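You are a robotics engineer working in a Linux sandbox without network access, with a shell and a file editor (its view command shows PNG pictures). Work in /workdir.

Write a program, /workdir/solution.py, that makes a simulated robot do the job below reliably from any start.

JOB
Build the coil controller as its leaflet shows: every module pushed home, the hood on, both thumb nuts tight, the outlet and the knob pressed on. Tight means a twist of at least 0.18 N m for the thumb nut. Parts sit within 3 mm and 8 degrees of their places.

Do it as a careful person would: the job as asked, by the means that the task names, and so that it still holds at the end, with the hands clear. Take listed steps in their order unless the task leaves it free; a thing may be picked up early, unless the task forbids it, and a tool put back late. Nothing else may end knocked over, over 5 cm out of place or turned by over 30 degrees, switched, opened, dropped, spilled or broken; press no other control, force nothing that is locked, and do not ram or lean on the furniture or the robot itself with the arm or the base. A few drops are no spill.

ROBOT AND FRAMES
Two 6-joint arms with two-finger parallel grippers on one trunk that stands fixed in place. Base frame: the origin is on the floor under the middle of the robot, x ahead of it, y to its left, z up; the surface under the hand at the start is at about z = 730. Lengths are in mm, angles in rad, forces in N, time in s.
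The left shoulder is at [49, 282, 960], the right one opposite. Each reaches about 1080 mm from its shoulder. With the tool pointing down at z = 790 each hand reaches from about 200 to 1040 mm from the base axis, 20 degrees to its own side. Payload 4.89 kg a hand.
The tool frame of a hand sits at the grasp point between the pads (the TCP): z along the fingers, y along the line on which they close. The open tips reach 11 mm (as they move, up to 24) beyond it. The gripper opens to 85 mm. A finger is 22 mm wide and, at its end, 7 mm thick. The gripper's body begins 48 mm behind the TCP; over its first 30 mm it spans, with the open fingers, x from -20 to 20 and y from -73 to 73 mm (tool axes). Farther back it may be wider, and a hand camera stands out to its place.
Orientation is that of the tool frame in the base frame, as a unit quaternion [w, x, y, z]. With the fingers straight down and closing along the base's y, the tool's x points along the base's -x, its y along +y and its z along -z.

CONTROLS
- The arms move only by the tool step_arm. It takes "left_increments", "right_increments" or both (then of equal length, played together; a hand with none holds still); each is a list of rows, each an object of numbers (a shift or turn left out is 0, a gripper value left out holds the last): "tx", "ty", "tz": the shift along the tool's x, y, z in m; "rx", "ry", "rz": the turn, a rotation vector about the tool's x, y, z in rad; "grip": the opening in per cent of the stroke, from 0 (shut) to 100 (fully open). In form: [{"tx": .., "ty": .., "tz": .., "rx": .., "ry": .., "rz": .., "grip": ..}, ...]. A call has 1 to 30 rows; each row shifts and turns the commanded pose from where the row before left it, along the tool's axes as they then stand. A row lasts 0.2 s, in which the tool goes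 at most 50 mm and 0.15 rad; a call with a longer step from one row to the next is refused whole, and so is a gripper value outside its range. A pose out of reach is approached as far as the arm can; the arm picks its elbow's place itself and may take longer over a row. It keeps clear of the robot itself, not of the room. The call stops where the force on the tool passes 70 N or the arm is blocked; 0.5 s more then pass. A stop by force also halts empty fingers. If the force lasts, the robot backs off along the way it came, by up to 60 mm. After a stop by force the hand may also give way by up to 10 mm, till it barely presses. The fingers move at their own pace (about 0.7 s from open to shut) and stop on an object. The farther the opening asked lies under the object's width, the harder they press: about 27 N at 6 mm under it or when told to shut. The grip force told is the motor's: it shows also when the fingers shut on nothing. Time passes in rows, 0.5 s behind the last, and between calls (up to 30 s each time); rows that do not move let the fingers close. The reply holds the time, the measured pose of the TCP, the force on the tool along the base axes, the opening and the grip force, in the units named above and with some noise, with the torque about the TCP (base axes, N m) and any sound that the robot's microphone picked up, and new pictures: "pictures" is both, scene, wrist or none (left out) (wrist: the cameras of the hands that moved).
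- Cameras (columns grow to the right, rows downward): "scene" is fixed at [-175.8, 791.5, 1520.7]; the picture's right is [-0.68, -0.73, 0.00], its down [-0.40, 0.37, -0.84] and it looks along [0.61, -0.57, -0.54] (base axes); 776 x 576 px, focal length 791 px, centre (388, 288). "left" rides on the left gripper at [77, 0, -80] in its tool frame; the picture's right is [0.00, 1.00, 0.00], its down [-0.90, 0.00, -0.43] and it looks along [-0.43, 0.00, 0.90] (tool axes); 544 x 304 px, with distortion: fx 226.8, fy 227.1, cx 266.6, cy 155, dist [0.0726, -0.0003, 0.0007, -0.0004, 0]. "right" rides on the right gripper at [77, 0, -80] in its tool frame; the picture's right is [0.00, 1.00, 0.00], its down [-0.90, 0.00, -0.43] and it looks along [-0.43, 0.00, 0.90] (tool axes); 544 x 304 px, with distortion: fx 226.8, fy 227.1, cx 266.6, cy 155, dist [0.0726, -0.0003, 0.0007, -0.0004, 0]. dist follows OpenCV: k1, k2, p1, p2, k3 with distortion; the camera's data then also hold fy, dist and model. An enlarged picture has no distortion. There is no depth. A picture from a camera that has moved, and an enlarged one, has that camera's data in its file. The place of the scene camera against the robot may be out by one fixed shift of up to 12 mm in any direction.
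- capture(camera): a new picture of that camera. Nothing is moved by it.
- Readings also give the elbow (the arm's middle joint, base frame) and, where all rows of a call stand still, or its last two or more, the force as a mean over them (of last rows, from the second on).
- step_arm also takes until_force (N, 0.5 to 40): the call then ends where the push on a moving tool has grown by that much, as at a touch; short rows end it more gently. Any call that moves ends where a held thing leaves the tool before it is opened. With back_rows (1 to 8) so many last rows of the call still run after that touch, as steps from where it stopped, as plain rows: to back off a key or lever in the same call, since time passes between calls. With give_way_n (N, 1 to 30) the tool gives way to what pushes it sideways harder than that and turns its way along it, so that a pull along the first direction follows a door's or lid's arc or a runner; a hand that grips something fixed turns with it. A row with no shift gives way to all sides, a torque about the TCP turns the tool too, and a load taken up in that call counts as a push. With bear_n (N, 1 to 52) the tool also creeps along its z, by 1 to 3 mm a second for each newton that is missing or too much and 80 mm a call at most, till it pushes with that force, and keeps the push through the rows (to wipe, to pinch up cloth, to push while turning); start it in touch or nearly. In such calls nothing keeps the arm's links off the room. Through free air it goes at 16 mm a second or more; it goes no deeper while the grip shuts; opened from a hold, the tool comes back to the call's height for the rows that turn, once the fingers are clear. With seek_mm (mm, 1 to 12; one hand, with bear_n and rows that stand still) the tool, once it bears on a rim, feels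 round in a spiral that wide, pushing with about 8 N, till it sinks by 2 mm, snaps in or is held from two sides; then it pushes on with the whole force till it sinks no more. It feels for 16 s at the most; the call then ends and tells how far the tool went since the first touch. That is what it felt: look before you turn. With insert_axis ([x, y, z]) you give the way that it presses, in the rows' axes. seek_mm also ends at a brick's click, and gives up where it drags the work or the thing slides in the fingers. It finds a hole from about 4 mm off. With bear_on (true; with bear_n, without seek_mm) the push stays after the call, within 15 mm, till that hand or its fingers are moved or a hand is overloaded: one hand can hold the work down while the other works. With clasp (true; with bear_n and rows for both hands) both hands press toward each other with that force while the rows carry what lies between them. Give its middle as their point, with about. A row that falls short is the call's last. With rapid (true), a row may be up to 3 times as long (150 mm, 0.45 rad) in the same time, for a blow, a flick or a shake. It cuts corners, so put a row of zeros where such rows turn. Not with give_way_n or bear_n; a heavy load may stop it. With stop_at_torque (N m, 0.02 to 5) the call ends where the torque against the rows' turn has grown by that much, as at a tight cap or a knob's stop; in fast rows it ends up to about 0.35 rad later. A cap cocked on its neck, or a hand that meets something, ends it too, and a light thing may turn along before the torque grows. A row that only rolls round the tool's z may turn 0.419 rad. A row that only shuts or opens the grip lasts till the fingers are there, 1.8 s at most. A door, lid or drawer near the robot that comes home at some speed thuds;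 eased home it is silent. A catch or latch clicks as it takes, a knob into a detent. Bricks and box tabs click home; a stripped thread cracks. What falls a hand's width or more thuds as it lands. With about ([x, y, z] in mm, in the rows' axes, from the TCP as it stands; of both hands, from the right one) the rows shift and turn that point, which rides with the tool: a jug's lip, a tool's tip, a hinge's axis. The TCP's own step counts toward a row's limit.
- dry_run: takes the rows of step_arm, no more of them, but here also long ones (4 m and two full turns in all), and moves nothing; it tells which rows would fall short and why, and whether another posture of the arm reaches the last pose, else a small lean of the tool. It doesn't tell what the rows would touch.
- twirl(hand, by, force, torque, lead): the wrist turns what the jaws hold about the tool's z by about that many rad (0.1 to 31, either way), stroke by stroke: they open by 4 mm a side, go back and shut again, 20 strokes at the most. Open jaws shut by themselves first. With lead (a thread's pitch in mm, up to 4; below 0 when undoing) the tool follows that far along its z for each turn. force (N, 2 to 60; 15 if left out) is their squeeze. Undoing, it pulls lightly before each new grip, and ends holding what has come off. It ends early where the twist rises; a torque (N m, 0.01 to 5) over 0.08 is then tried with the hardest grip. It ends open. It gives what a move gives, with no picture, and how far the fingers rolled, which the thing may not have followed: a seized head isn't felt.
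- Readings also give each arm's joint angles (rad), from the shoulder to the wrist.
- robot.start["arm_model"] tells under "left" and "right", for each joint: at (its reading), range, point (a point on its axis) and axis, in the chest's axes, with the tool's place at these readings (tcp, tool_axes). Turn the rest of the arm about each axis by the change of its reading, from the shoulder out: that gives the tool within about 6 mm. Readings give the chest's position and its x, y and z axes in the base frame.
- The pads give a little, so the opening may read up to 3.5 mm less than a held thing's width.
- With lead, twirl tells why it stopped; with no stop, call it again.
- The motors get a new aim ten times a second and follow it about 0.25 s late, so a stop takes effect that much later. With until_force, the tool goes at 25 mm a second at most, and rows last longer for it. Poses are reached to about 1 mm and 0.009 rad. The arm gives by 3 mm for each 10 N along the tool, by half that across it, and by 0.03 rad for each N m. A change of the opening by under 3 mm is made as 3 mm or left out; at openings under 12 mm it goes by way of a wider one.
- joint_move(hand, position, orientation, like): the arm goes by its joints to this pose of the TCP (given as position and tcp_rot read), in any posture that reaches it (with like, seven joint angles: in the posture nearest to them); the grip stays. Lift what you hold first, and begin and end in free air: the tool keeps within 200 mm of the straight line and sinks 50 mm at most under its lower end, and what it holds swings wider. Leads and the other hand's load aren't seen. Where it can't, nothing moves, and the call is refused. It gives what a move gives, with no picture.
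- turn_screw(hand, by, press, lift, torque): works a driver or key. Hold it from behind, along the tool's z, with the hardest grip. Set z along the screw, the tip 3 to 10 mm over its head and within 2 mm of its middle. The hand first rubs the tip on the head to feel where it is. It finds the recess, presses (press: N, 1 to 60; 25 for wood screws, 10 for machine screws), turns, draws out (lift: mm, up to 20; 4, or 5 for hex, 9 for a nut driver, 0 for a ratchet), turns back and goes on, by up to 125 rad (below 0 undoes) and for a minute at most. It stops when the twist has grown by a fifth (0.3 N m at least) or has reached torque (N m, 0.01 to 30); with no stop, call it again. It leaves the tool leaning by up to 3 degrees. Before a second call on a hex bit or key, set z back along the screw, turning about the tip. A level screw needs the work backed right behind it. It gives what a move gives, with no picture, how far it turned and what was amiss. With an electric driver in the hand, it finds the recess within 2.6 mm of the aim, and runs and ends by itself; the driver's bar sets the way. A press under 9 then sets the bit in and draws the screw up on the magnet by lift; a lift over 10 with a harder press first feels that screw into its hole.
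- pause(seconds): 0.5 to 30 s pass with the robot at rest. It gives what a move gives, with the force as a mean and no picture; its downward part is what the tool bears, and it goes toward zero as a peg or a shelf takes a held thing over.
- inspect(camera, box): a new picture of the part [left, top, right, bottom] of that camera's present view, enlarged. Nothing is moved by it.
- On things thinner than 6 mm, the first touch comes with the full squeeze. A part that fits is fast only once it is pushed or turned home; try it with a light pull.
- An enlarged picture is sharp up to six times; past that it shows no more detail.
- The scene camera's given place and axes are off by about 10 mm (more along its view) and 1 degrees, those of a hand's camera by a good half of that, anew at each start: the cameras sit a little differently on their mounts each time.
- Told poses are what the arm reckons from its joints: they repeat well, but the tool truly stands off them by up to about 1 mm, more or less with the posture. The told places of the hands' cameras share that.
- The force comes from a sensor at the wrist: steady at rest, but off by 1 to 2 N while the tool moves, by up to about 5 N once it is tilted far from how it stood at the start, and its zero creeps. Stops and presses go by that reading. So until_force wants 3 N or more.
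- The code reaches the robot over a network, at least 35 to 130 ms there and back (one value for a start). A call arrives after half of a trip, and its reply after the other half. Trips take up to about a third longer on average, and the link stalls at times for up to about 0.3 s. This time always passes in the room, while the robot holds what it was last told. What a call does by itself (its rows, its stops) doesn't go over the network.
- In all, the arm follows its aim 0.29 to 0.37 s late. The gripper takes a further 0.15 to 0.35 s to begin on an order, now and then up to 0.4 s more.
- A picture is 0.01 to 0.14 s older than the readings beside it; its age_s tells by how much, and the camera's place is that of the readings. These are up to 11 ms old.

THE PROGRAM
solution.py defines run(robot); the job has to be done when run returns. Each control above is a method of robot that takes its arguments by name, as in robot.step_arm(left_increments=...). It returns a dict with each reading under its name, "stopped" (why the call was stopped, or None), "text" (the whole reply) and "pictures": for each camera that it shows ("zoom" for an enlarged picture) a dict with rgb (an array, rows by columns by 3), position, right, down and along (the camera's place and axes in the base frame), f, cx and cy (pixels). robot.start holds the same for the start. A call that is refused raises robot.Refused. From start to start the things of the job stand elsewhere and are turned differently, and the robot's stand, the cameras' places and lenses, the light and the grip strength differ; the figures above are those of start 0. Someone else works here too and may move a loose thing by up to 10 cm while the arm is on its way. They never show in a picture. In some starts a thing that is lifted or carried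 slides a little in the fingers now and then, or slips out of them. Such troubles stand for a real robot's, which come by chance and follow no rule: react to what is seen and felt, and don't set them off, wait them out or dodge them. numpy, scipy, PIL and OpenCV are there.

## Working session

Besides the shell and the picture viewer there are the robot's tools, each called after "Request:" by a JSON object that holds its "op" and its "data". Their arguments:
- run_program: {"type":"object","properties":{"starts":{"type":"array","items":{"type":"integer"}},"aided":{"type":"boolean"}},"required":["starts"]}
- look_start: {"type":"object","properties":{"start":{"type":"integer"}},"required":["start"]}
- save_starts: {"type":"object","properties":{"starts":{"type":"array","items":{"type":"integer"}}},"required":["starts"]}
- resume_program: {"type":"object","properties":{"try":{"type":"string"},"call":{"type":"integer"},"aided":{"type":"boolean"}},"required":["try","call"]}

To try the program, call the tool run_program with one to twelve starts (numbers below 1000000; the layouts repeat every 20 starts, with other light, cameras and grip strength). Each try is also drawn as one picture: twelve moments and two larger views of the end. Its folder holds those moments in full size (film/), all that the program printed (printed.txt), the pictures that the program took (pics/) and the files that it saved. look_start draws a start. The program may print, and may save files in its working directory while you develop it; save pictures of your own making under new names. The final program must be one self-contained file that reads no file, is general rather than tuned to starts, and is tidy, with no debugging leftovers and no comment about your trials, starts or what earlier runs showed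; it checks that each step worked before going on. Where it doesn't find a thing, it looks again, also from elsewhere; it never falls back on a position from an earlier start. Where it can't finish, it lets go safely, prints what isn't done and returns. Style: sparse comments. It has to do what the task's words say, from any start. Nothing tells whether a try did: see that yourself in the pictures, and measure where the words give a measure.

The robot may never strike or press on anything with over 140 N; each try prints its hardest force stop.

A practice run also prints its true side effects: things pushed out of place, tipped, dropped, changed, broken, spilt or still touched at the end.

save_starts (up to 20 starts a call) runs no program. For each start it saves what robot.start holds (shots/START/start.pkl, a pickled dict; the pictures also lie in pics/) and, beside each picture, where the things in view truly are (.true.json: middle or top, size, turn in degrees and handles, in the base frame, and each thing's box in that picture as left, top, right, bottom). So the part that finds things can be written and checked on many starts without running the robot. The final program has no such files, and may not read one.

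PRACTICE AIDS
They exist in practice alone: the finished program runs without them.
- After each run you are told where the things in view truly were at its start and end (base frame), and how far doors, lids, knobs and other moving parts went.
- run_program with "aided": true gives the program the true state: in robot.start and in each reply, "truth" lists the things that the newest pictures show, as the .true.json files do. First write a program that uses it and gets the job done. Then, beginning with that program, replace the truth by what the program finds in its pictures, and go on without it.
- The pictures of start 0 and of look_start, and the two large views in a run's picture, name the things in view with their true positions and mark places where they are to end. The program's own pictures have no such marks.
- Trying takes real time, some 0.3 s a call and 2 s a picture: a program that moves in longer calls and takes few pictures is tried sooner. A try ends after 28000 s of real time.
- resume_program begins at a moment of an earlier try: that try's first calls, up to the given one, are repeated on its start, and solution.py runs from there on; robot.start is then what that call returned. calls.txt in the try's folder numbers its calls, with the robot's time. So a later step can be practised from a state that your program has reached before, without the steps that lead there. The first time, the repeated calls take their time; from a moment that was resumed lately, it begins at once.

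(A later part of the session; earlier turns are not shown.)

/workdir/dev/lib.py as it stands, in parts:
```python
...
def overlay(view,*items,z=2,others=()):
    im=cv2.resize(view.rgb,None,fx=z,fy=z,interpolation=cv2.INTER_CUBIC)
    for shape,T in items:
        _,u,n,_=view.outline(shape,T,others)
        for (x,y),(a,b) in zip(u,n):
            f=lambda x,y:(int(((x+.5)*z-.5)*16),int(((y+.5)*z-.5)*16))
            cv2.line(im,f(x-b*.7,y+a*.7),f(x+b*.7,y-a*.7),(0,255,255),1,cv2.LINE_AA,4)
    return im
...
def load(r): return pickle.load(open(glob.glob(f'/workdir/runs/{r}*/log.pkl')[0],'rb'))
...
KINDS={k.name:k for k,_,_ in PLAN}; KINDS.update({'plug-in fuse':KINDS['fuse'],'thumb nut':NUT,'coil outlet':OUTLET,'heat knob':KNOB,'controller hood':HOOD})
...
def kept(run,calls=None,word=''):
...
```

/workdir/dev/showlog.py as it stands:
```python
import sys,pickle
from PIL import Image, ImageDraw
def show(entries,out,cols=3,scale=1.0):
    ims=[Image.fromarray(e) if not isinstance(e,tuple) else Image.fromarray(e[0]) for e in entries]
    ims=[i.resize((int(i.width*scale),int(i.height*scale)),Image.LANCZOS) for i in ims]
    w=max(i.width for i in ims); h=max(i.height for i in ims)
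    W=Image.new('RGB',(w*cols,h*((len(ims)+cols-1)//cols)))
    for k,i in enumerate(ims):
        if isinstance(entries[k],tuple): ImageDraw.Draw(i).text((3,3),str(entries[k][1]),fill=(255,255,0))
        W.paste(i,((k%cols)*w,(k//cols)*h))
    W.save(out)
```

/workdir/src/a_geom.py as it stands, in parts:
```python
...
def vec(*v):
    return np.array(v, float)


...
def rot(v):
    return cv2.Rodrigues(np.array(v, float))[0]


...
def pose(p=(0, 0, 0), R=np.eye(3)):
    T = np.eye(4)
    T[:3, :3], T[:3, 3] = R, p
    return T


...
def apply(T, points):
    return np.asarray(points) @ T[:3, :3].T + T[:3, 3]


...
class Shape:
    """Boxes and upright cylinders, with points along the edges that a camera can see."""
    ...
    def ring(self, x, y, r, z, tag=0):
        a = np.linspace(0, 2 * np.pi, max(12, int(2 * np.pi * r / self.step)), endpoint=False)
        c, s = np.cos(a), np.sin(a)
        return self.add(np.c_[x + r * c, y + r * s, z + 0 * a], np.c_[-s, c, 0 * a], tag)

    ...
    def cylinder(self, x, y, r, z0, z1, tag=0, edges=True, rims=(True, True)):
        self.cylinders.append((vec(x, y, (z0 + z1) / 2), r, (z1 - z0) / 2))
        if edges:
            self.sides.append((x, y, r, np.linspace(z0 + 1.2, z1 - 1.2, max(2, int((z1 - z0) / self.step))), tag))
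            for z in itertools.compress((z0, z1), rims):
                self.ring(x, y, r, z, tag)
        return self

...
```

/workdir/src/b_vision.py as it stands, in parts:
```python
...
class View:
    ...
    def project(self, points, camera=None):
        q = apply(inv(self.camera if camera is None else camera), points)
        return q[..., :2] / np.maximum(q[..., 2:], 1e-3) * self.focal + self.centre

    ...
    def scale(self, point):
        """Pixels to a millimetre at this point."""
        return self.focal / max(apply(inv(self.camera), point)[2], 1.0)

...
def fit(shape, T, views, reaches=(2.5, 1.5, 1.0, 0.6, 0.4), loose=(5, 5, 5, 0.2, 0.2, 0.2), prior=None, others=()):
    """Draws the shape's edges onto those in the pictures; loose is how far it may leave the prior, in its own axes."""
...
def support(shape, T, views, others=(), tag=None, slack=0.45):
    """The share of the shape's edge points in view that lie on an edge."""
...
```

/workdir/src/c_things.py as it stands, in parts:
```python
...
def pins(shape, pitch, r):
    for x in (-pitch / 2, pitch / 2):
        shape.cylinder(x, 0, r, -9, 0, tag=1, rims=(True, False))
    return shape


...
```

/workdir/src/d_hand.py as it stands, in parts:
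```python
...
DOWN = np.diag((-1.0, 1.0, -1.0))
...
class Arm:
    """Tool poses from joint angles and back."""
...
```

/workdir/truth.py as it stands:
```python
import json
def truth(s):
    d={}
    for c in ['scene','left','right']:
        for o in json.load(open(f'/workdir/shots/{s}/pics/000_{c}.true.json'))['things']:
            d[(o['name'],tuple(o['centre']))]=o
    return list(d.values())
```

View /tmp/b.png

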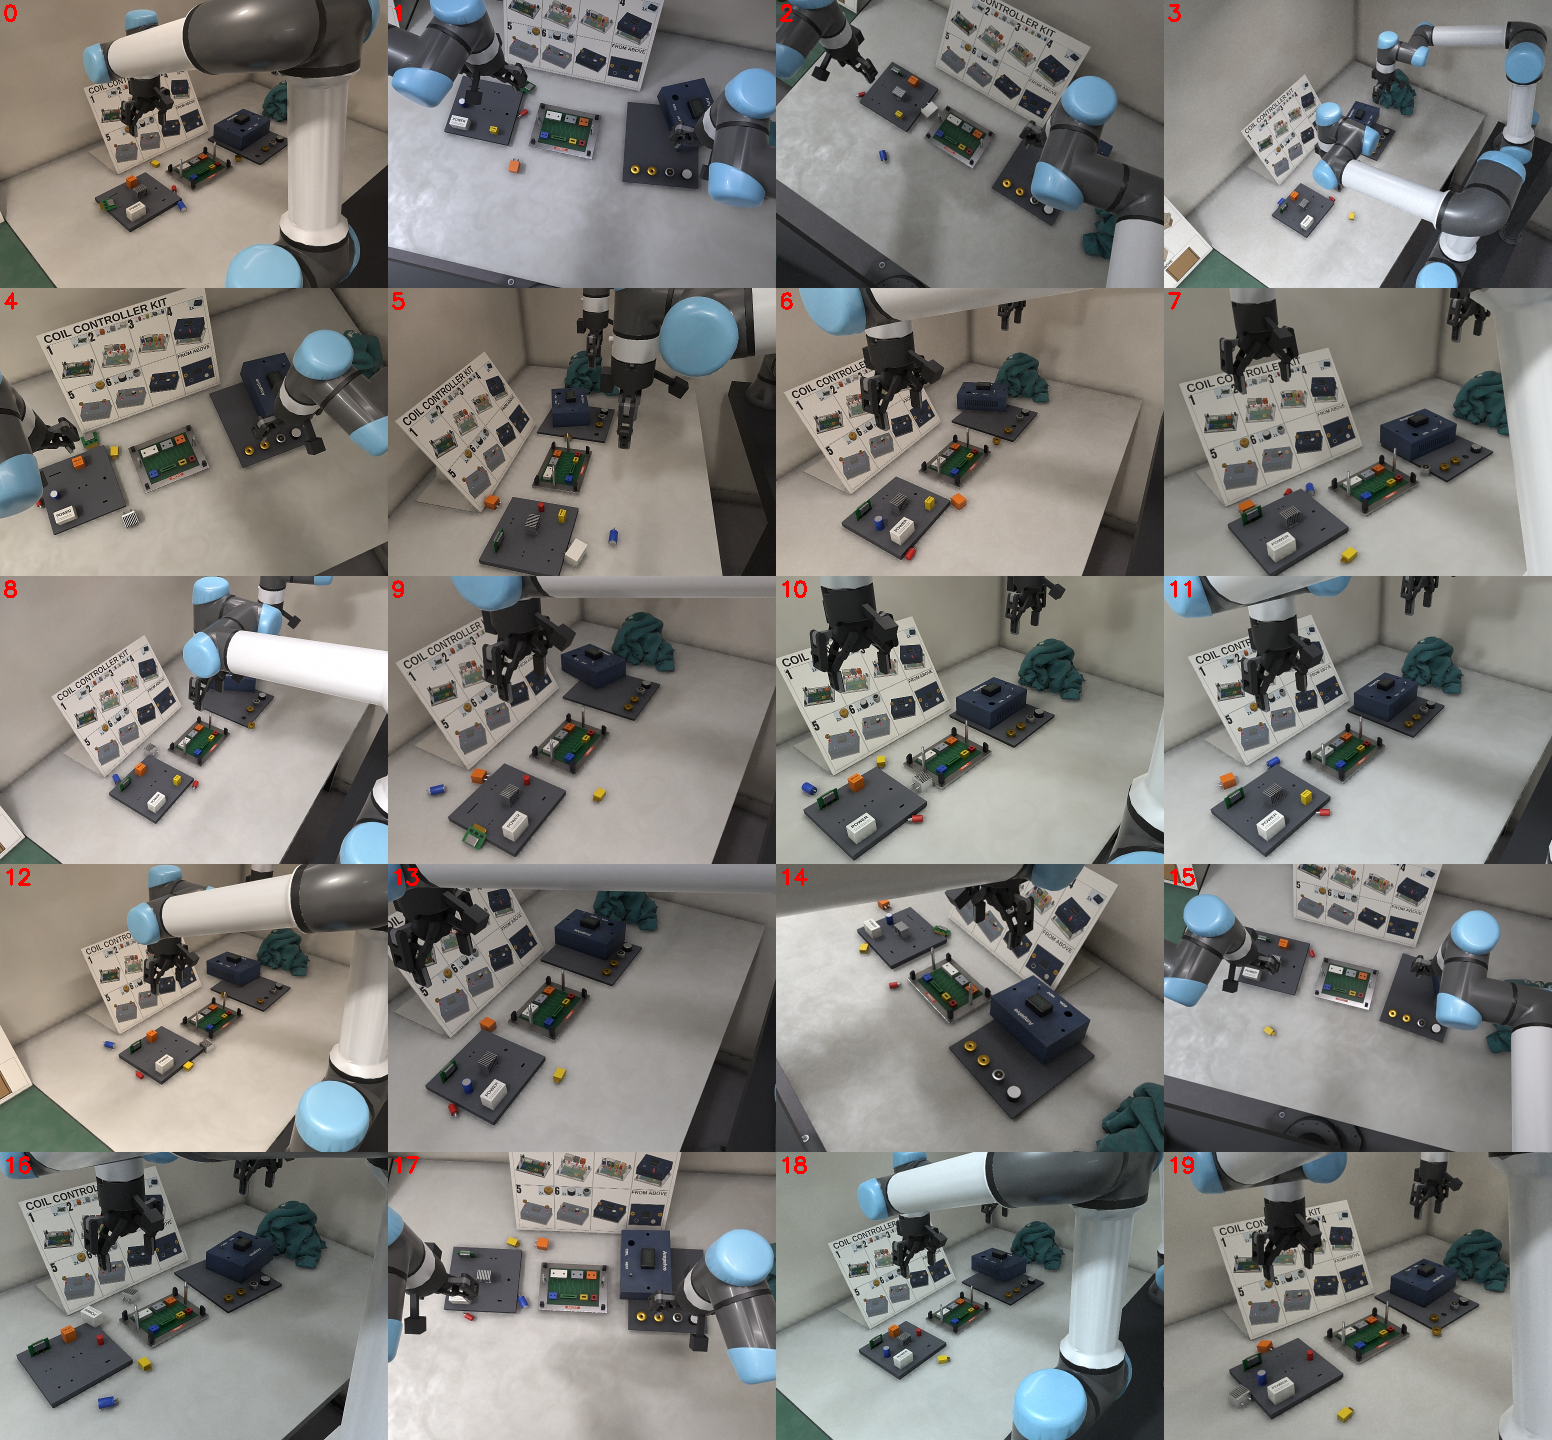

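```bash
cd /workdir && cat dev/lib.py | head -60; grep -l "leant\|blocked" runs/*/log.txt; cat > /tmp/w.py <<'EOF'
import sys; sys.path.insert(0,'/workdir/dev')
from lib import *
import pickle,glob
def joints(arm,angles):
    T,points=arm.chest,[]
    for q,point,axis in zip(angles-arm.at,arm.points,arm.axes):
        points.append(np.r_[apply(T,point),T[:3,:3]@axis]); R=rot(q*axis); T=T@pose(point-R@point,R)
    return np.array(points)
for r in sorted(glob.glob('runs/011_*')):
    s,C,_=pickle.load(open(r+'/log.pkl','rb'))
    chest=pose(s['chest position'],np.array(s['chest axes']).T)
    arm=Arm(s['arm_model']['right'],chest,np.array(s['right_joint angles']),pose(s['right_position'],DOWN))
    ys=[(joints(arm,np.array(o['right_joint angles'])[arm.used])[:,1].min(),i+1) for i,(n,k,o) in enumerate(C) if isinstance(o,dict) and 'right_joint angles' in o]
    cy=float(open(r+'/log.txt').readline().split('[')[2].split()[1])
    print(r,cy,'start',joints(arm,arm.rest)[:,1].min().round(),np.array(sorted(ys)[:1]),'rel',min(ys)[0]-cy, 'end',ys[-1])
    if r.endswith('t3'):
        print(joints(arm,np.array(C[562][2]['right_joint angles'])[arm.used]))
        print(joints(arm,np.array(C[-1][2]['right_joint angles'])[arm.used]))
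        print(joints(arm,arm.rest))
EOF
python3 /tmp/w.py
```

```text
import sys,glob,pickle,time,types
sys.path.insert(0,'/workdir/dev')
exec(compile(''.join(open(f).read()+'\n\n' for f in sorted(glob.glob('/workdir/src/*.py'))),'src','exec'))
from showlog import show
np.set_printoptions(suppress=True,precision=3,linewidth=170)
def H(n=''): return types.SimpleNamespace(mount=MOUNT.copy(),balance=np.ones(3,np.float32),name=n,bias=np.zeros(3))
def mkview(e,hand):
    p=e['pic']; R=frame(p['along'],p['down'])@MOUNT[:3,:3].T
    return View(p['rgb'],p['f'],vec(p['cx'],p['cy']),pose(e['p'],R),hand,e['gap'])
def overlay(view,*items,z=2,others=()):
    im=cv2.resize(view.rgb,None,fx=z,fy=z,interpolation=cv2.INTER_CUBIC)
    for shape,T in items:
        _,u,n,_=view.outline(shape,T,others)
        for (x,y),(a,b) in zip(u,n):
            f=lambda x,y:(int(((x+.5)*z-.5)*16),int(((y+.5)*z-.5)*16))
            cv2.line(im,f(x-b*.7,y+a*.7),f(x+b*.7,y-a*.7),(0,255,255),1,cv2.LINE_AA,4)
    return im
def up(x,y,z,yaw): return pose((x,y,z),rot(np.radians(yaw)*Z))
def load(r): return pickle.load(open(glob.glob(f'/workdir/runs/{r}*/log.pkl')[0],'rb'))
def plane(view,T,xr,yr,s=3,grid=10,gamma=0.6):
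    x,y=np.meshgrid(np.arange(*xr,1/s),np.arange(yr[1],yr[0],-1/s))
    u=view.project(apply(T,np.dstack([x,y,0*x]))).astype(np.float32)
    im=cv2.remap((255*(view.rgb/255.)**gamma).astype(np.uint8),u[...,0],u[...,1],cv2.INTER_CUBIC); o=im.copy()
    for v in range(-400,400,grid):
        a=int((v-xr[0])*s); b=int((yr[1]-v)*s)
        cv2.line(o,(a,0),(a,2000),(0,255,255),1); cv2.line(o,(0,b),(2000,b),(0,255,255),1)
    im=cv2.addWeighted(im,.8,o,.2,0)
    for v in range(-400,400,2*grid):
        cv2.putText(im,str(v),(int((v-xr[0])*s)-8,im.shape[0]-3),0,.35,(255,0,0)); cv2.putText(im,str(v),(0,int((yr[1]-v)*s)+3),0,.35,(255,0,0))
    return im

SETS={int(f.split('start')[1].split('/')[0]):f for f in glob.glob('/workdir/runs/00[89]_*/log.pkl')}
def dataset(s,cal=True):
    K=pickle.load(open(SETS[s],'rb'))[2]; hands={n:H(n) for n in('left','right')}; out={}; C=None; bias={'left':0,'right':0}
    if cal:
        D=pickle.load(open('/tmp/cal.pkl','rb'))[s]; C=D['left'][1].copy(); C[2,3]=730
        for n in hands: hands[n].mount,T,hands[n].balance=D[n]; hands[n].bias=C[:3,3]-T[:3,3]
    for tag,n,rgb,f,c,tool,gap in K:
        out.setdefault((tag,n) if isinstance(tag,str) else tag,[]).append(View(rgb,f,c,tool,hands[n],gap))
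    return out,C
sys.path.insert(0,'/workdir')
from truth import truth
KINDS={k.name:k for k,_,_ in PLAN}; KINDS.update({'plug-in fuse':KINDS['fuse'],'thumb nut':NUT,'coil outlet':OUTLET,'heat knob':KNOB,'controller hood':HOOD})
def boxcentre(kind,T): return apply(T,(0,0,(kind.height-kind.below)/2))
def ground(p,fixed):
    P=np.concatenate([apply(T,s.surface) for s,T in fixed]); P=P[np.linalg.norm((P-p)[:,:2],axis=1)<4]
    return vec(p[0],p[1],max([TABLE,*P[:,2]]))
note=lambda *a:None
keep=lambda *a:None
def _stream(f):
    f=open(f,'rb')
    while True:
        try: yield pickle.load(f)
        except EOFError: return
def kept(run,calls=None,word=''):
    out=[]
    for n,tag,T,vs in _stream(f'/workdir/runs/{run}/keep.pkl'):
        if calls and n not in calls or word not in tag: continue
        V=[]
        for name,png,f,c,placed,mount,bal,gap,hT in vs:
runs/011_start3/log.txt
runs/011_start9/log.txt
runs/011_start0 30.03 start -420.0 [[-572.433   41.   ]] rel -602.4626728149235 end (np.float64(-481.46369108674503), 778)
runs/011_start1 30.14 start -420.0 [[-572.198   43.   ]] rel -602.3382571192435 end (np.float64(-481.38605611389096), 620)
runs/011_start14 -69.44 start -420.0 [[-652.583   42.   ]] rel -583.1428284395652 end (np.float64(-482.28602642136343), 703)
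runs/011_start17 80.17 start -420.0 [[-532.163   41.   ]] rel -612.3330828302375 end (np.float64(-482.45826394870943), 915)
runs/011_start2 81.28 start -420.0 [[-533.925   41.   ]] rel -615.2046155293984 end (np.float64(-482.68744200533047), 581)
runs/011_start3 80.31 start -420.0 [[-588.986  570.   ]] rel -669.2957577602772 end (np.float64(-482.88766171981024), 574)
[[  60.    -419.9    959.9      0.       0.       1.   ]
 [ 111.077 -291.705  959.9      0.37     0.929    0.   ]
 [ 146.802 -446.991 1375.153    0.37     0.929   -0.   ]
 [ 502.351 -588.538 1290.271   -0.37    -0.929    0.   ]
 [ 549.411 -470.586 1290.259   -0.916    0.365    0.167]
 [ 641.737 -463.766 1183.401    0.008    0.433   -0.902]]
[[  60.    -419.9    959.9      0.       0.       1.   ]
 [ 110.178 -291.351  959.9      0.364    0.932    0.   ]
 [-109.703 -346.212 1342.61     0.364    0.932    0.   ]
 [ 240.734 -482.888 1232.299   -0.364   -0.932   -0.   ]
 [ 286.968 -364.609 1232.299   -0.932    0.364   -0.001]
 [ 380.239 -400.798 1132.398    0.002    0.001   -1.   ]]
[[  60.    -419.9    959.9      0.       0.       1.   ]
 [  34.366 -284.306  959.9     -0.186    0.983    0.   ]
 [ 158.371 -394.218 1372.656   -0.186    0.983    0.   ]
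 [ 528.594 -324.117 1264.603    0.186   -0.983   -0.   ]
 [ 505.063 -199.323 1264.603   -0.983   -0.186   -0.   ]
 [ 603.268 -180.753 1164.602    0.      -0.      -1.   ]]
runs/011_start5 30.27 start -420.0 [[-578.265   42.   ]] rel -608.5349276369714 end (np.float64(-482.2050590525263), 544)
runs/011_start9 80.11 start -432.0 [[-589.621  834.   ]] rel -669.7305714075715 end (np.float64(-483.18292247536016), 852)
```

```bash
cd /workdir && cat >> /tmp/w.py <<'EOF'
print()
s,C,_=pickle.load(open('runs/011_start3/log.pkl','rb'))
p=s['pictures']['scene']
for u,v in ((317,85),(165,222),(78,305),(497,160),(410,125)):
    u,v=(u-50.5)*776/539,v*576/400
    ray=np.array(p['along'])+np.array(p['right'])*(u-p['cx'])/p['f']+np.array(p['down'])*(v-p['cy'])/p['f']
    print(np.array(p['position'])+ray*(730-p['position'][2])/ray[2]-(658,80,0))
for r in sorted(glob.glob('runs/011_*')):
  s,C,_=pickle.load(open(r+'/log.pkl','rb'))
  chest=pose(s['chest position'],np.array(s['chest axes']).T)
  c=vec(*map(float,open(r+'/log.txt').readline().split('[')[2].split()[:2]))
  for h in('left','right'):
    arm=Arm(s['arm_model'][h],chest,np.array(s[h+'_joint angles']),pose(s[h+'_position'],DOWN))
    J=np.array([joints(arm,np.array(o[h+'_joint angles'])[arm.used])[3:,:3] for i,(n,k,o) in enumerate(C) if isinstance(o,dict) and h+'_joint angles' in o])
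    print(r,h,'xmax',(J[...,0].max(0)-c[0]).round(),'y',(J[...,1].min()-c[1]).round(),(J[...,1].max()-c[1]).round(),'zmin',J[...,2].min(0).round())
EOF
python3 /tmp/w.py | tail -21
```

```text
[ 338.621 -667.75   730.   ]
[387.313 199.989 730.   ]
[395.659 568.129 730.   ]
[-444.613 -653.55   730.   ]
[ -93.947 -653.601  730.   ]
runs/011_start0 left xmax [ 74.  45. 140.] y -57.0 591.0 zmin [976. 976. 897.]
runs/011_start0 right xmax [ 35.  27. 122.] y -602.0 77.0 zmin [998. 998. 897.]
runs/011_start1 left xmax [186. 162. 202.] y -39.0 589.0 zmin [979. 979. 887.]
runs/011_start1 right xmax [ 34.  37. 131.] y -602.0 79.0 zmin [1007. 1007.  907.]
runs/011_start14 left xmax [168. 136. 249.] y -11.0 635.0 zmin [978. 978. 895.]
runs/011_start14 right xmax [190. 194. 293.] y -583.0 77.0 zmin [1007. 1007.  905.]
runs/011_start17 left xmax [ 36.  31. 125.] y -10.0 585.0 zmin [978. 978. 897.]
runs/011_start17 right xmax [ 42.  24. 121.] y -612.0 0.0 zmin [1007. 1007.  911.]
runs/011_start2 left xmax [ 13.  31. 121.] y -50.0 619.0 zmin [984. 984. 897.]
runs/011_start2 right xmax [ 40.  26. 121.] y -615.0 82.0 zmin [1008. 1008.  906.]
runs/011_start3 left xmax [ 13.  30. 120.] y -49.0 701.0 zmin [995. 995. 897.]
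runs/011_start3 right xmax [ 42.  23. 121.] y -669.0 55.0 zmin [998. 998. 899.]
runs/011_start5 left xmax [ 56.  48. 147.] y -56.0 597.0 zmin [981. 981. 900.]
runs/011_start5 right xmax [ 32.  24. 121.] y -609.0 77.0 zmin [1001. 1001.  900.]
runs/011_start9 left xmax [128. 146. 245.] y -56.0 639.0 zmin [966. 966. 851.]
runs/011_start9 right xmax [131. 147. 246.] y -670.0 85.0 zmin [970. 970. 899.]
```

```bash
cd /workdir && sed -n 60,80p dev/lib.py; cat dev/showlog.py | head -20; cat > /tmp/f.py <<'EOF'
import sys; sys.path.insert(0,'/workdir/dev')
from lib import *
def crop(v,shape,T,z=5,w=54,ov=True):
    im=overlay(v,*([(shape,T)] if ov else []),z=z); c=(v.project(apply(T,(0,0,8)))*z).astype(int)
    h=int(w/2*v.scale(T[:3,3])*z); im=np.pad(im,((h,h),(h,h),(0,0)))
    return (255*(cv2.resize(im[c[1]:c[1]+2*h,c[0]:c[0]+2*h],(380,380),interpolation=cv2.INTER_AREA)/255.)**.7).astype(np.uint8)
if __name__=='__main__':
    ims=[]
    for a in sys.argv[2:]:
        r,k=a.split(':')
        for n,tag,T,V in kept(r,[int(x) for x in k.split(',')]):
            kind=next(k for nm,k in KINDS.items() if tag.endswith(nm))
            ims+=[crop(v,kind.shape,T,w=int(sys.argv[1])) for v in V]
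    ims+=[0*ims[0]]*(-len(ims)%4)
    cv2.imwrite('/tmp/a.png',np.vstack([np.hstack(ims[i:i+4]) for i in range(0,len(ims),4)])[...,::-1])
EOF
cp /tmp/f.py dev/zoom.py; python3 dev/zoom.py 44 011_start0:257,338,344 011_start14:62,256 011_start17:307; ls runs/011_start0/k03[34]* runs/011_start14/k025*
```

```text
        for name,png,f,c,placed,mount,bal,gap,hT in vs:
            h=H(name); h.mount,h.balance=mount,bal; h.T,h.gap=hT,gap
            V.append(View(cv2.imdecode(png,1),f,c,placed,h,gap))
        if len(V)==2 and V[0].hand.name!=V[1].hand.name:
            for a,b in((0,1),(1,0)): V[a].blockers=[(gripper(round(V[b].hand.gap)),V[b].hand.T)]
        out.append((n,tag,T,V))
    return out
import sys,pickle
from PIL import Image, ImageDraw
def show(entries,out,cols=3,scale=1.0):
    ims=[Image.fromarray(e) if not isinstance(e,tuple) else Image.fromarray(e[0]) for e in entries]
    ims=[i.resize((int(i.width*scale),int(i.height*scale)),Image.LANCZOS) for i in ims]
    w=max(i.width for i in ims); h=max(i.height for i in ims)
    W=Image.new('RGB',(w*cols,h*((len(ims)+cols-1)//cols)))
    for k,i in enumerate(ims):
        if isinstance(entries[k],tuple): ImageDraw.Draw(i).text((3,3),str(entries[k][1]),fill=(255,255,0))
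        W.paste(i,((k%cols)*w,(k//cols)*h))
    W.save(out)
runs/011_start0/k0332_sight_fuse.jpg
runs/011_start0/k0336_sight_fuse.jpg
runs/011_start0/k0344_home_fuse.jpg
runs/011_start14/k0256_home_fuse.jpg
```

View /tmp/a.png

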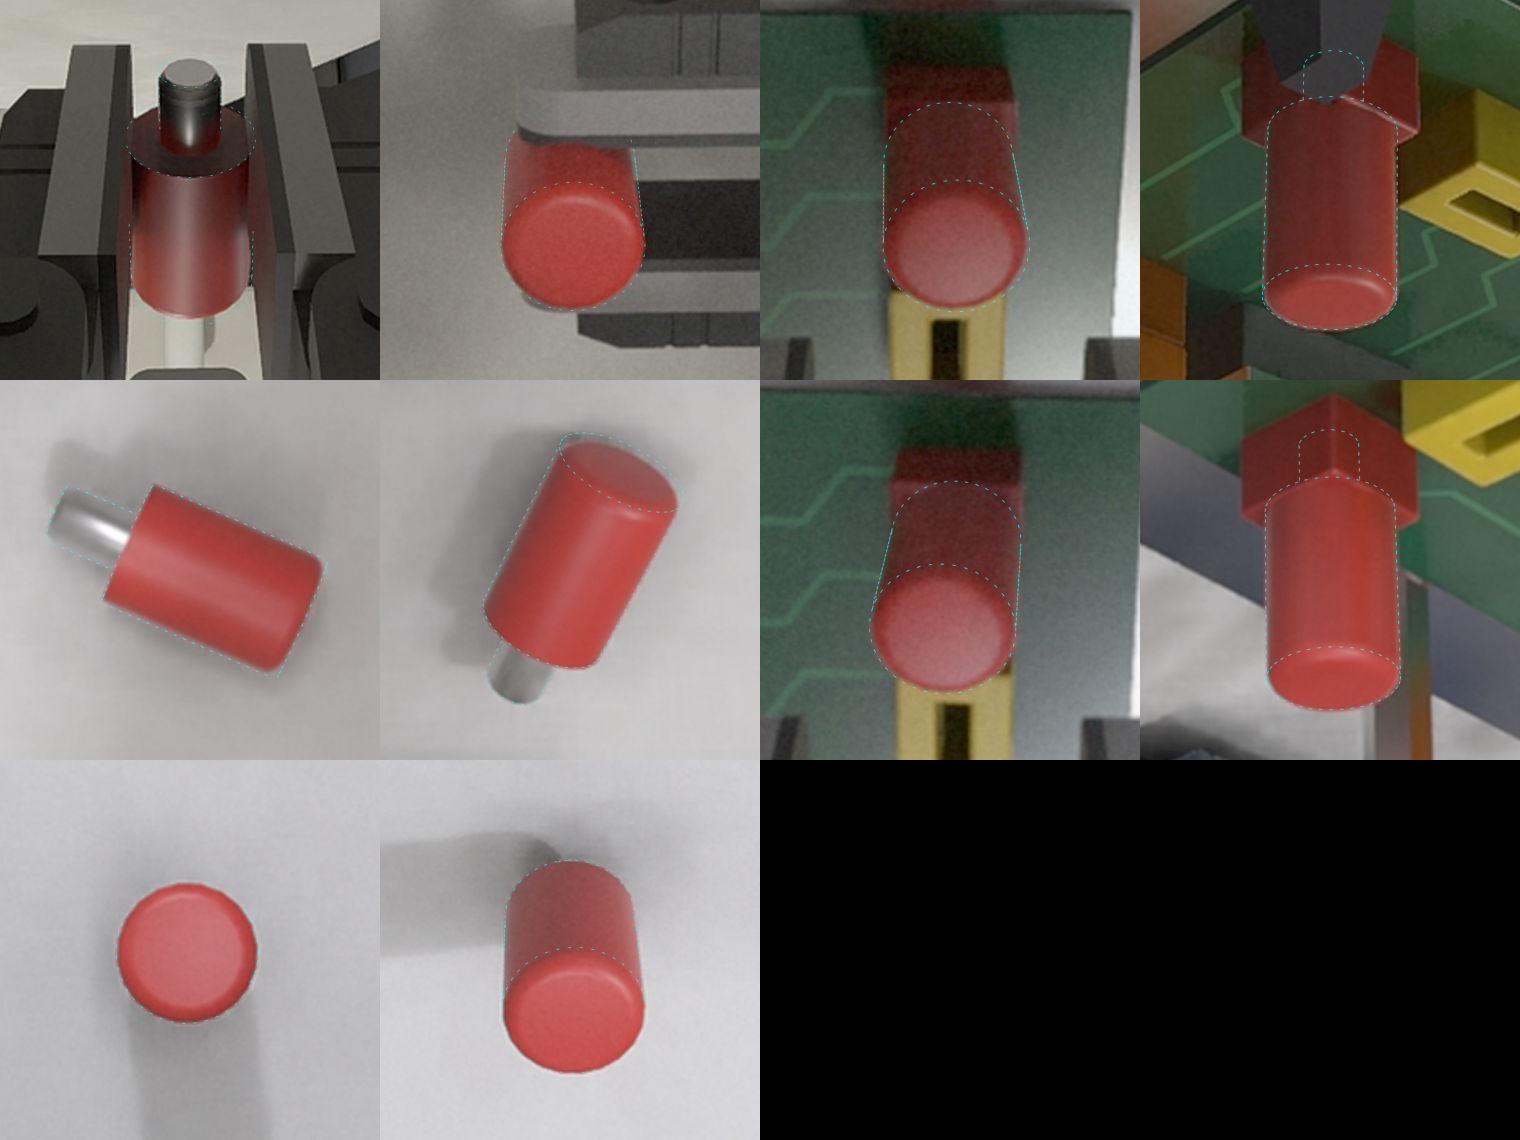

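```bash
cd /workdir && ls runs/011_start9 | grep -i "nut" | tr '\n' ' '; ls runs/011_start1 | grep -i "nut\|knob\|outlet\|capac" | tr '\n' ' '; python3 dev/zoom.py 44 011_start9:694,707 011_start1:511,525,578,607
```

```text
k0082_examine_thumb_nut.jpg k0086_examine_thumb_nut.jpg k0618_pick_thumb_nut.jpg k0627_sight_thumb_nut.jpg k0631_sight_thumb_nut.jpg k0669_examine_thumb_nut.jpg k0675_examine_thumb_nut.jpg k0677_pick_thumb_nut.jpg k0694_examine_thumb_nut.jpg k0698_pick_thumb_nut.jpg k0707_sight_thumb_nut.jpg k0720_sight_thumb_nut.jpg k0724_sight_thumb_nut.jpg k0739_home_thumb_nut.jpg k0745_pick_thumb_nut.jpg k0755_sight_thumb_nut.jpg k0759_sight_thumb_nut.jpg k0795_examine_thumb_nut.jpg k0801_examine_thumb_nut.jpg k0074_examine_capacitor.jpg k0082_examine_thumb_nut.jpg k0086_examine_thumb_nut.jpg k0103_examine_knob.jpg k0108_examine_outlet.jpg k0428_pick_capacitor.jpg k0434_examine_capacitor.jpg k0437_pick_capacitor.jpg k0446_sight_capacitor.jpg k0450_sight_capacitor.jpg k0461_home_capacitor.jpg k0496_pick_thumb_nut.jpg k0505_sight_thumb_nut.jpg k0509_sight_thumb_nut.jpg k0525_home_thumb_nut.jpg k0531_pick_thumb_nut.jpg k0540_sight_thumb_nut.jpg k0544_sight_thumb_nut.jpg k0559_home_thumb_nut.jpg k0565_pick_outlet.jpg k0574_sight_outlet.jpg k0578_sight_outlet.jpg k0587_home_outlet.jpg k0593_pick_knob.jpg k0602_sight_knob.jpg k0606_sight_knob.jpg k0616_home_knob.jpg 
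```

```bash
cd /workdir && python3 dev/zoom.py 44 011_start9:694,707,795,801 011_start1:505,525,574,602
```

```text
(no output)
```

View /tmp/a.png

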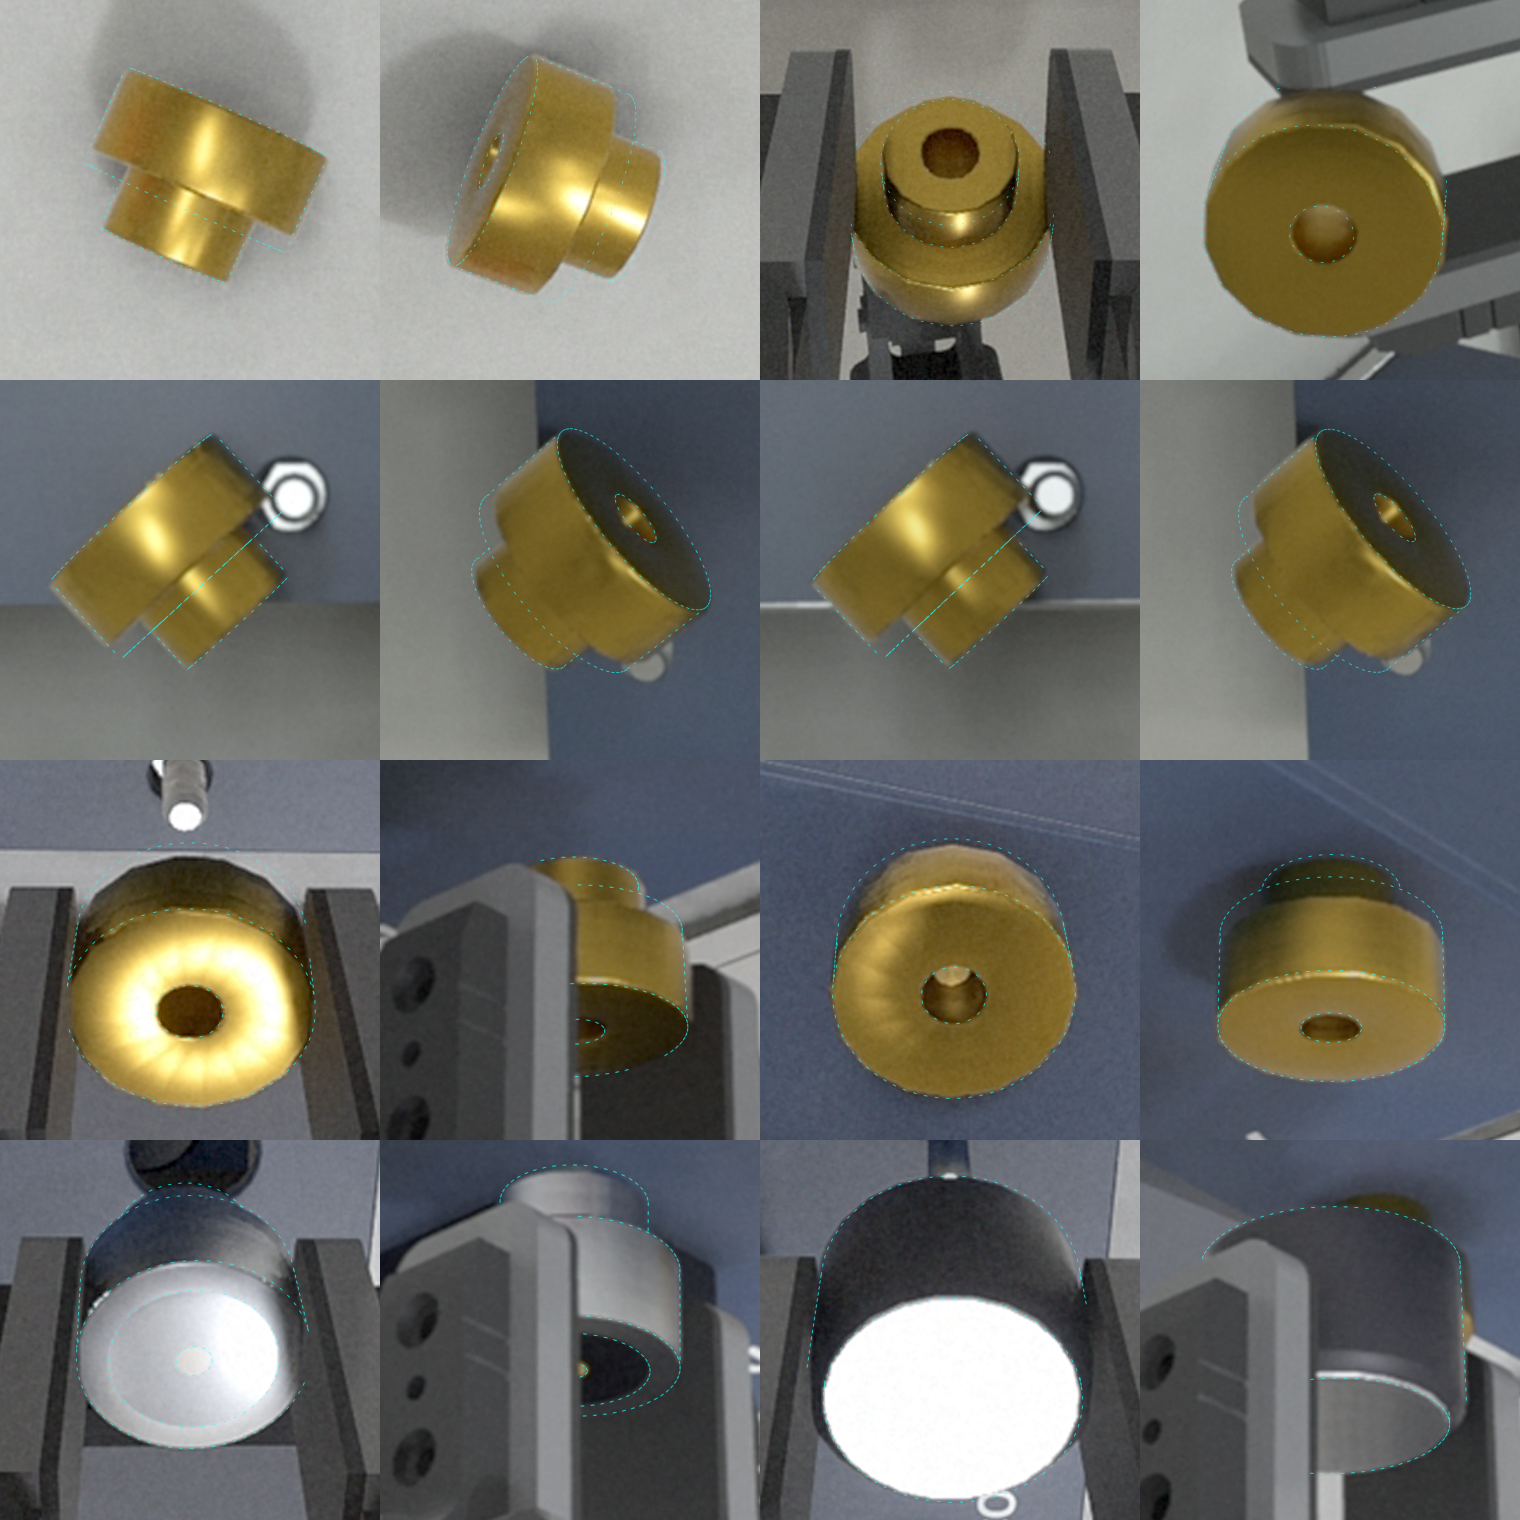

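```bash
cd /workdir && cat > /tmp/p.py <<'EOF'
import sys; sys.path.insert(0,'/workdir/dev')
from lib import *
runs=[r.split('/')[-1] for r in sorted(glob.glob('runs/011_*'))]
M={
'fuse':(lambda r,rt,h,rs,b:Shape(1.2).cylinder(0,0,r,0,20.4,rims=(True,False)).cylinder(0,0,rt,20.4,h,rims=(False,True)).cylinder(0,0,rs,-b,0,tag=1,rims=(True,False)),[7.5,7.1,21.6,3.4,8.8]),
'thumb nut':(lambda r,z0,h,rc,rh:Shape(1.2).cylinder(0,0,r,z0,h).ring(0,0,rh,18).ring(0,0,rh,0).cylinder(0,0,rc,0,z0),[12.65,8.1,17.9,7.7,3.4]),
'capacitor':(lambda r,rt,h,rd,zb:pins(Shape(1.2).cylinder(0,0,r,zb,28.5,rims=(True,False)).cylinder(0,0,rt,28.5,h,rims=(False,True)).ring(0,0,rd,30),10,1.5),[10,9.8,29.6,8.6,0]),
'outlet':(lambda r,h,rd,rs,b:Shape(1.2).cylinder(0,0,r,0,h).ring(0,0,rd,13).ring(0,0,1.9,13).cylinder(0,0,rs,-b,0,rims=(True,False)),[12.4,12.6,9,8.7,9]),
'knob':(lambda r,z,rt,h:Shape(1.2).cylinder(0,0,r,0,z,rims=(True,False)).cylinder(0,0,rt,z,h,rims=(False,True)),[15,18.3,13,20]),
}
for name in sys.argv[1:]:
    f,x=M[name]; x=np.array(x,float)
    D=[(T,V) for r in runs for n,tag,T,V in kept(r,word=name) if len(V)==2 and not tag.startswith('home') and support(KINDS[name].shape,T,V)>.55]
    D=D[::1+len(D)//26]
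    def sc(shape):
        return np.mean([support(shape,fit(shape,T,V,(1.2,.7,.5,.4),(3,3,3,.1,.1,.1)),V,slack=.25) for T,V in D])
    b=sc(f(*x)); print(name,len(D),'old',sc(KINDS[name].shape),'start',b)
    for step in(.2,.1):
        for k in range(len(x)):
            for sg in(1,-1):
                while True:
                    y=x.copy(); y[k]+=sg*step; s=sc(f(*y))
                    if s>b+.001: x,b=y,s
                    else: break
    print(x,b,flush=True)
EOF
(python3 /tmp/p.py fuse capacitor & python3 /tmp/p.py 'thumb nut' outlet knob; wait)
```

```text
thumb nut 20 old 0.558890701651068 start 0.6833812991702957
[12.65  8.1  17.9   7.7   3.4 ] 0.6833812991702957
fuse 26 old 0.5936242498195002 start 0.6162647311493029
[ 7.3  6.9 21.6  3.4  8.4] 0.6434728043189502
outlet 15 old 0.6654060271638603 start 0.6654060271638603
[12.3 12.6  9.   8.1  9. ] 0.6908167050607055
knob 18 old 0.6572842899946779 start 0.6572842899946779
[14.9 18.3 12.9 19.4] 0.697975751665394
capacitor 23 old 0.5776572840049793 start 0.6022634243286873
[ 9.9  9.6 29.6  8.4  0. ] 0.6433327025724982
```

```bash
cd /workdir && sed -n '630,637p;758,762p' runs/011_start9/calls.txt | cut -c1-150; cp solution.py /tmp/solution_011.py; cat > solution.py <<'EOF'
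def run(robot):
    def show(r):
        print(r['time_s'], r['right_position'], r['right_force'], r['right_moment'], r['right_finger_gap'], [l for l in r['text'].split('\n') if not l.startswith(('left','right','chest','time'))])
    show(robot.start)
    still=[{'tx':0.0}]*8
    show(robot.step_arm(right_increments=still, bear_n=8))
    show(robot.step_arm(right_increments=still, bear_n=8, seek_mm=2.5))
    show(robot.step_arm(right_increments=still, bear_n=4))
    show(robot.twirl(hand='right', by=6, force=15, torque=0.3, lead=1.0))
EOF
```

```text
630 1209.5 s step_arm
631 1209.5 s inspect
632 1211.3 s step_arm
633 1212.6 s step_arm
634 1214.0 s step_arm
635 1236.8 s twirl
636 1238.1 s step_arm
637 1241.9 s step_arm
758 1693.1 s step_arm
759 1693.2 s inspect
760 1695.2 s step_arm
761 1717.8 s twirl
762 1719.1 s step_arm
```

Request:
{"op": "resume_program", "data": {"try": "011_start9", "call": 634}}

```text
start 9: the program ran to its end; ended at 1241 s after 4 calls; force stops 0; side effects: none; picture: runs/012_start9/film.png
truly, at the start (base frame, mm): controller hood middle [784.0, -267.0, 777.0], turned 160.0 degrees; power module middle [608.0, 375.0, 757.0], turned -90.0 degrees; heat sink middle [668.0, 317.0, 757.0], turned -90.0 degrees; relay middle [780.0, 291.0, 742.0], turned 107.0 degrees; capacitor middle [844.0, 376.0, 740.0], turned -132.0 degrees; control card middle [674.0, 426.0, 744.0], turned -180.0 degrees; probe module middle [509.0, 201.0, 737.0], turned -2.0 degrees; plug-in fuse middle [668.0, 257.0, 752.0], turned -90.0 degrees; thumb nut middle [591.0, -133.0, 743.0], turned 91.0 degrees; thumb nut middle [592.0, -179.0, 743.0], turned 91.0 degrees; coil outlet middle [593.0, -227.0, 745.0], turned -89.0 degrees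; heat knob middle [594.0, -275.0, 744.0], turned -89.0 degrees; teal t-shirt middle [701.0, -481.0, 774.0], its own corners (two of the hem, then the upper outer ends) [[693.0, -388.0, 733.0], [720.0, -492.0, 732.0], [572.0, -401.0, 742.0], [760.0, -413.0, 731.0]], the middle of its top edge [669.0, -592.0, 734.0], 12% lying open; hood mat middle [678.0, -203.0, 734.0], turned -89.0 degrees; module block middle [668.0, 325.0, 738.0], turned -90.0 degrees; controller chassis middle [658.0, 80.0, 770.0], turned -90.0 degrees
truly, at the end (base frame, mm): controller hood middle [657.0, 80.0, 779.0], turned -90.0 degrees; power module middle [690.0, 122.0, 763.0], turned -90.0 degrees; heat sink middle [691.0, 72.0, 764.0], turned 90.0 degrees; relay middle [691.0, 33.0, 762.0], turned -90.0 degrees; capacitor middle [627.0, 134.0, 763.0], turned 90.0 degrees; control card middle [628.0, 92.0, 764.0], turned 89.0 degrees; probe module middle [628.0, 51.0, 760.0], turned -92.0 degrees; plug-in fuse middle [628.0, 24.0, 758.0], turned 116.0 degrees; thumb nut middle [591.0, -133.0, 743.0], turned 91.0 degrees; thumb nut middle [663.0, 157.0, 813.0], turned -116.0 degrees; controller chassis middle [658.0, 80.0, 770.0], turned -90.0 degrees; module block middle [668.0, 325.0, 738.0], turned -90.0 degrees; controller leaflet middle [927.0, 76.0, 863.0], turned -89.0 degrees; hood mat middle [678.0, -203.0, 734.0], turned -89.0 degrees
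1214.0 [662.6, 156.7, 842.7] [0.4, -0.4, 1.0] [0.02, 0.12, 0.01] 25.9 ["stopped in row 4 (right hand): the force on the tool changed by as much as was asked; the commanded pose now lies on the row's line, as far along as the tool got"]
1216.3 [662.7, 156.8, 842.7] [-0.6, -1.3, 7.6] [0.0, 0.12, 0.01] 25.9 []
1218.6 [663.4, 156.9, 836.6] [0.3, 0.0, 0.4] [0.02, -0.01, -0.02] 25.9 ['the right tool went since the first touch: [0.7, -0.2, -6.0]', 'stopped in row 8 (right hand): it sank and bears again, or is held from two sides; the commanded pose is now the measured one']
1220.8 [663.4, 156.9, 836.6] [-0.7, -1.2, 3.9] [0.05, 0.02, -0.02] 25.9 []
1241.1 [663.6, 157.5, 835.4] [0.4, -0.9, -0.1] [0.13, 0.1, 0.0] 38.9 ['fingers rolled: 6.004', 'strokes: 3']
```

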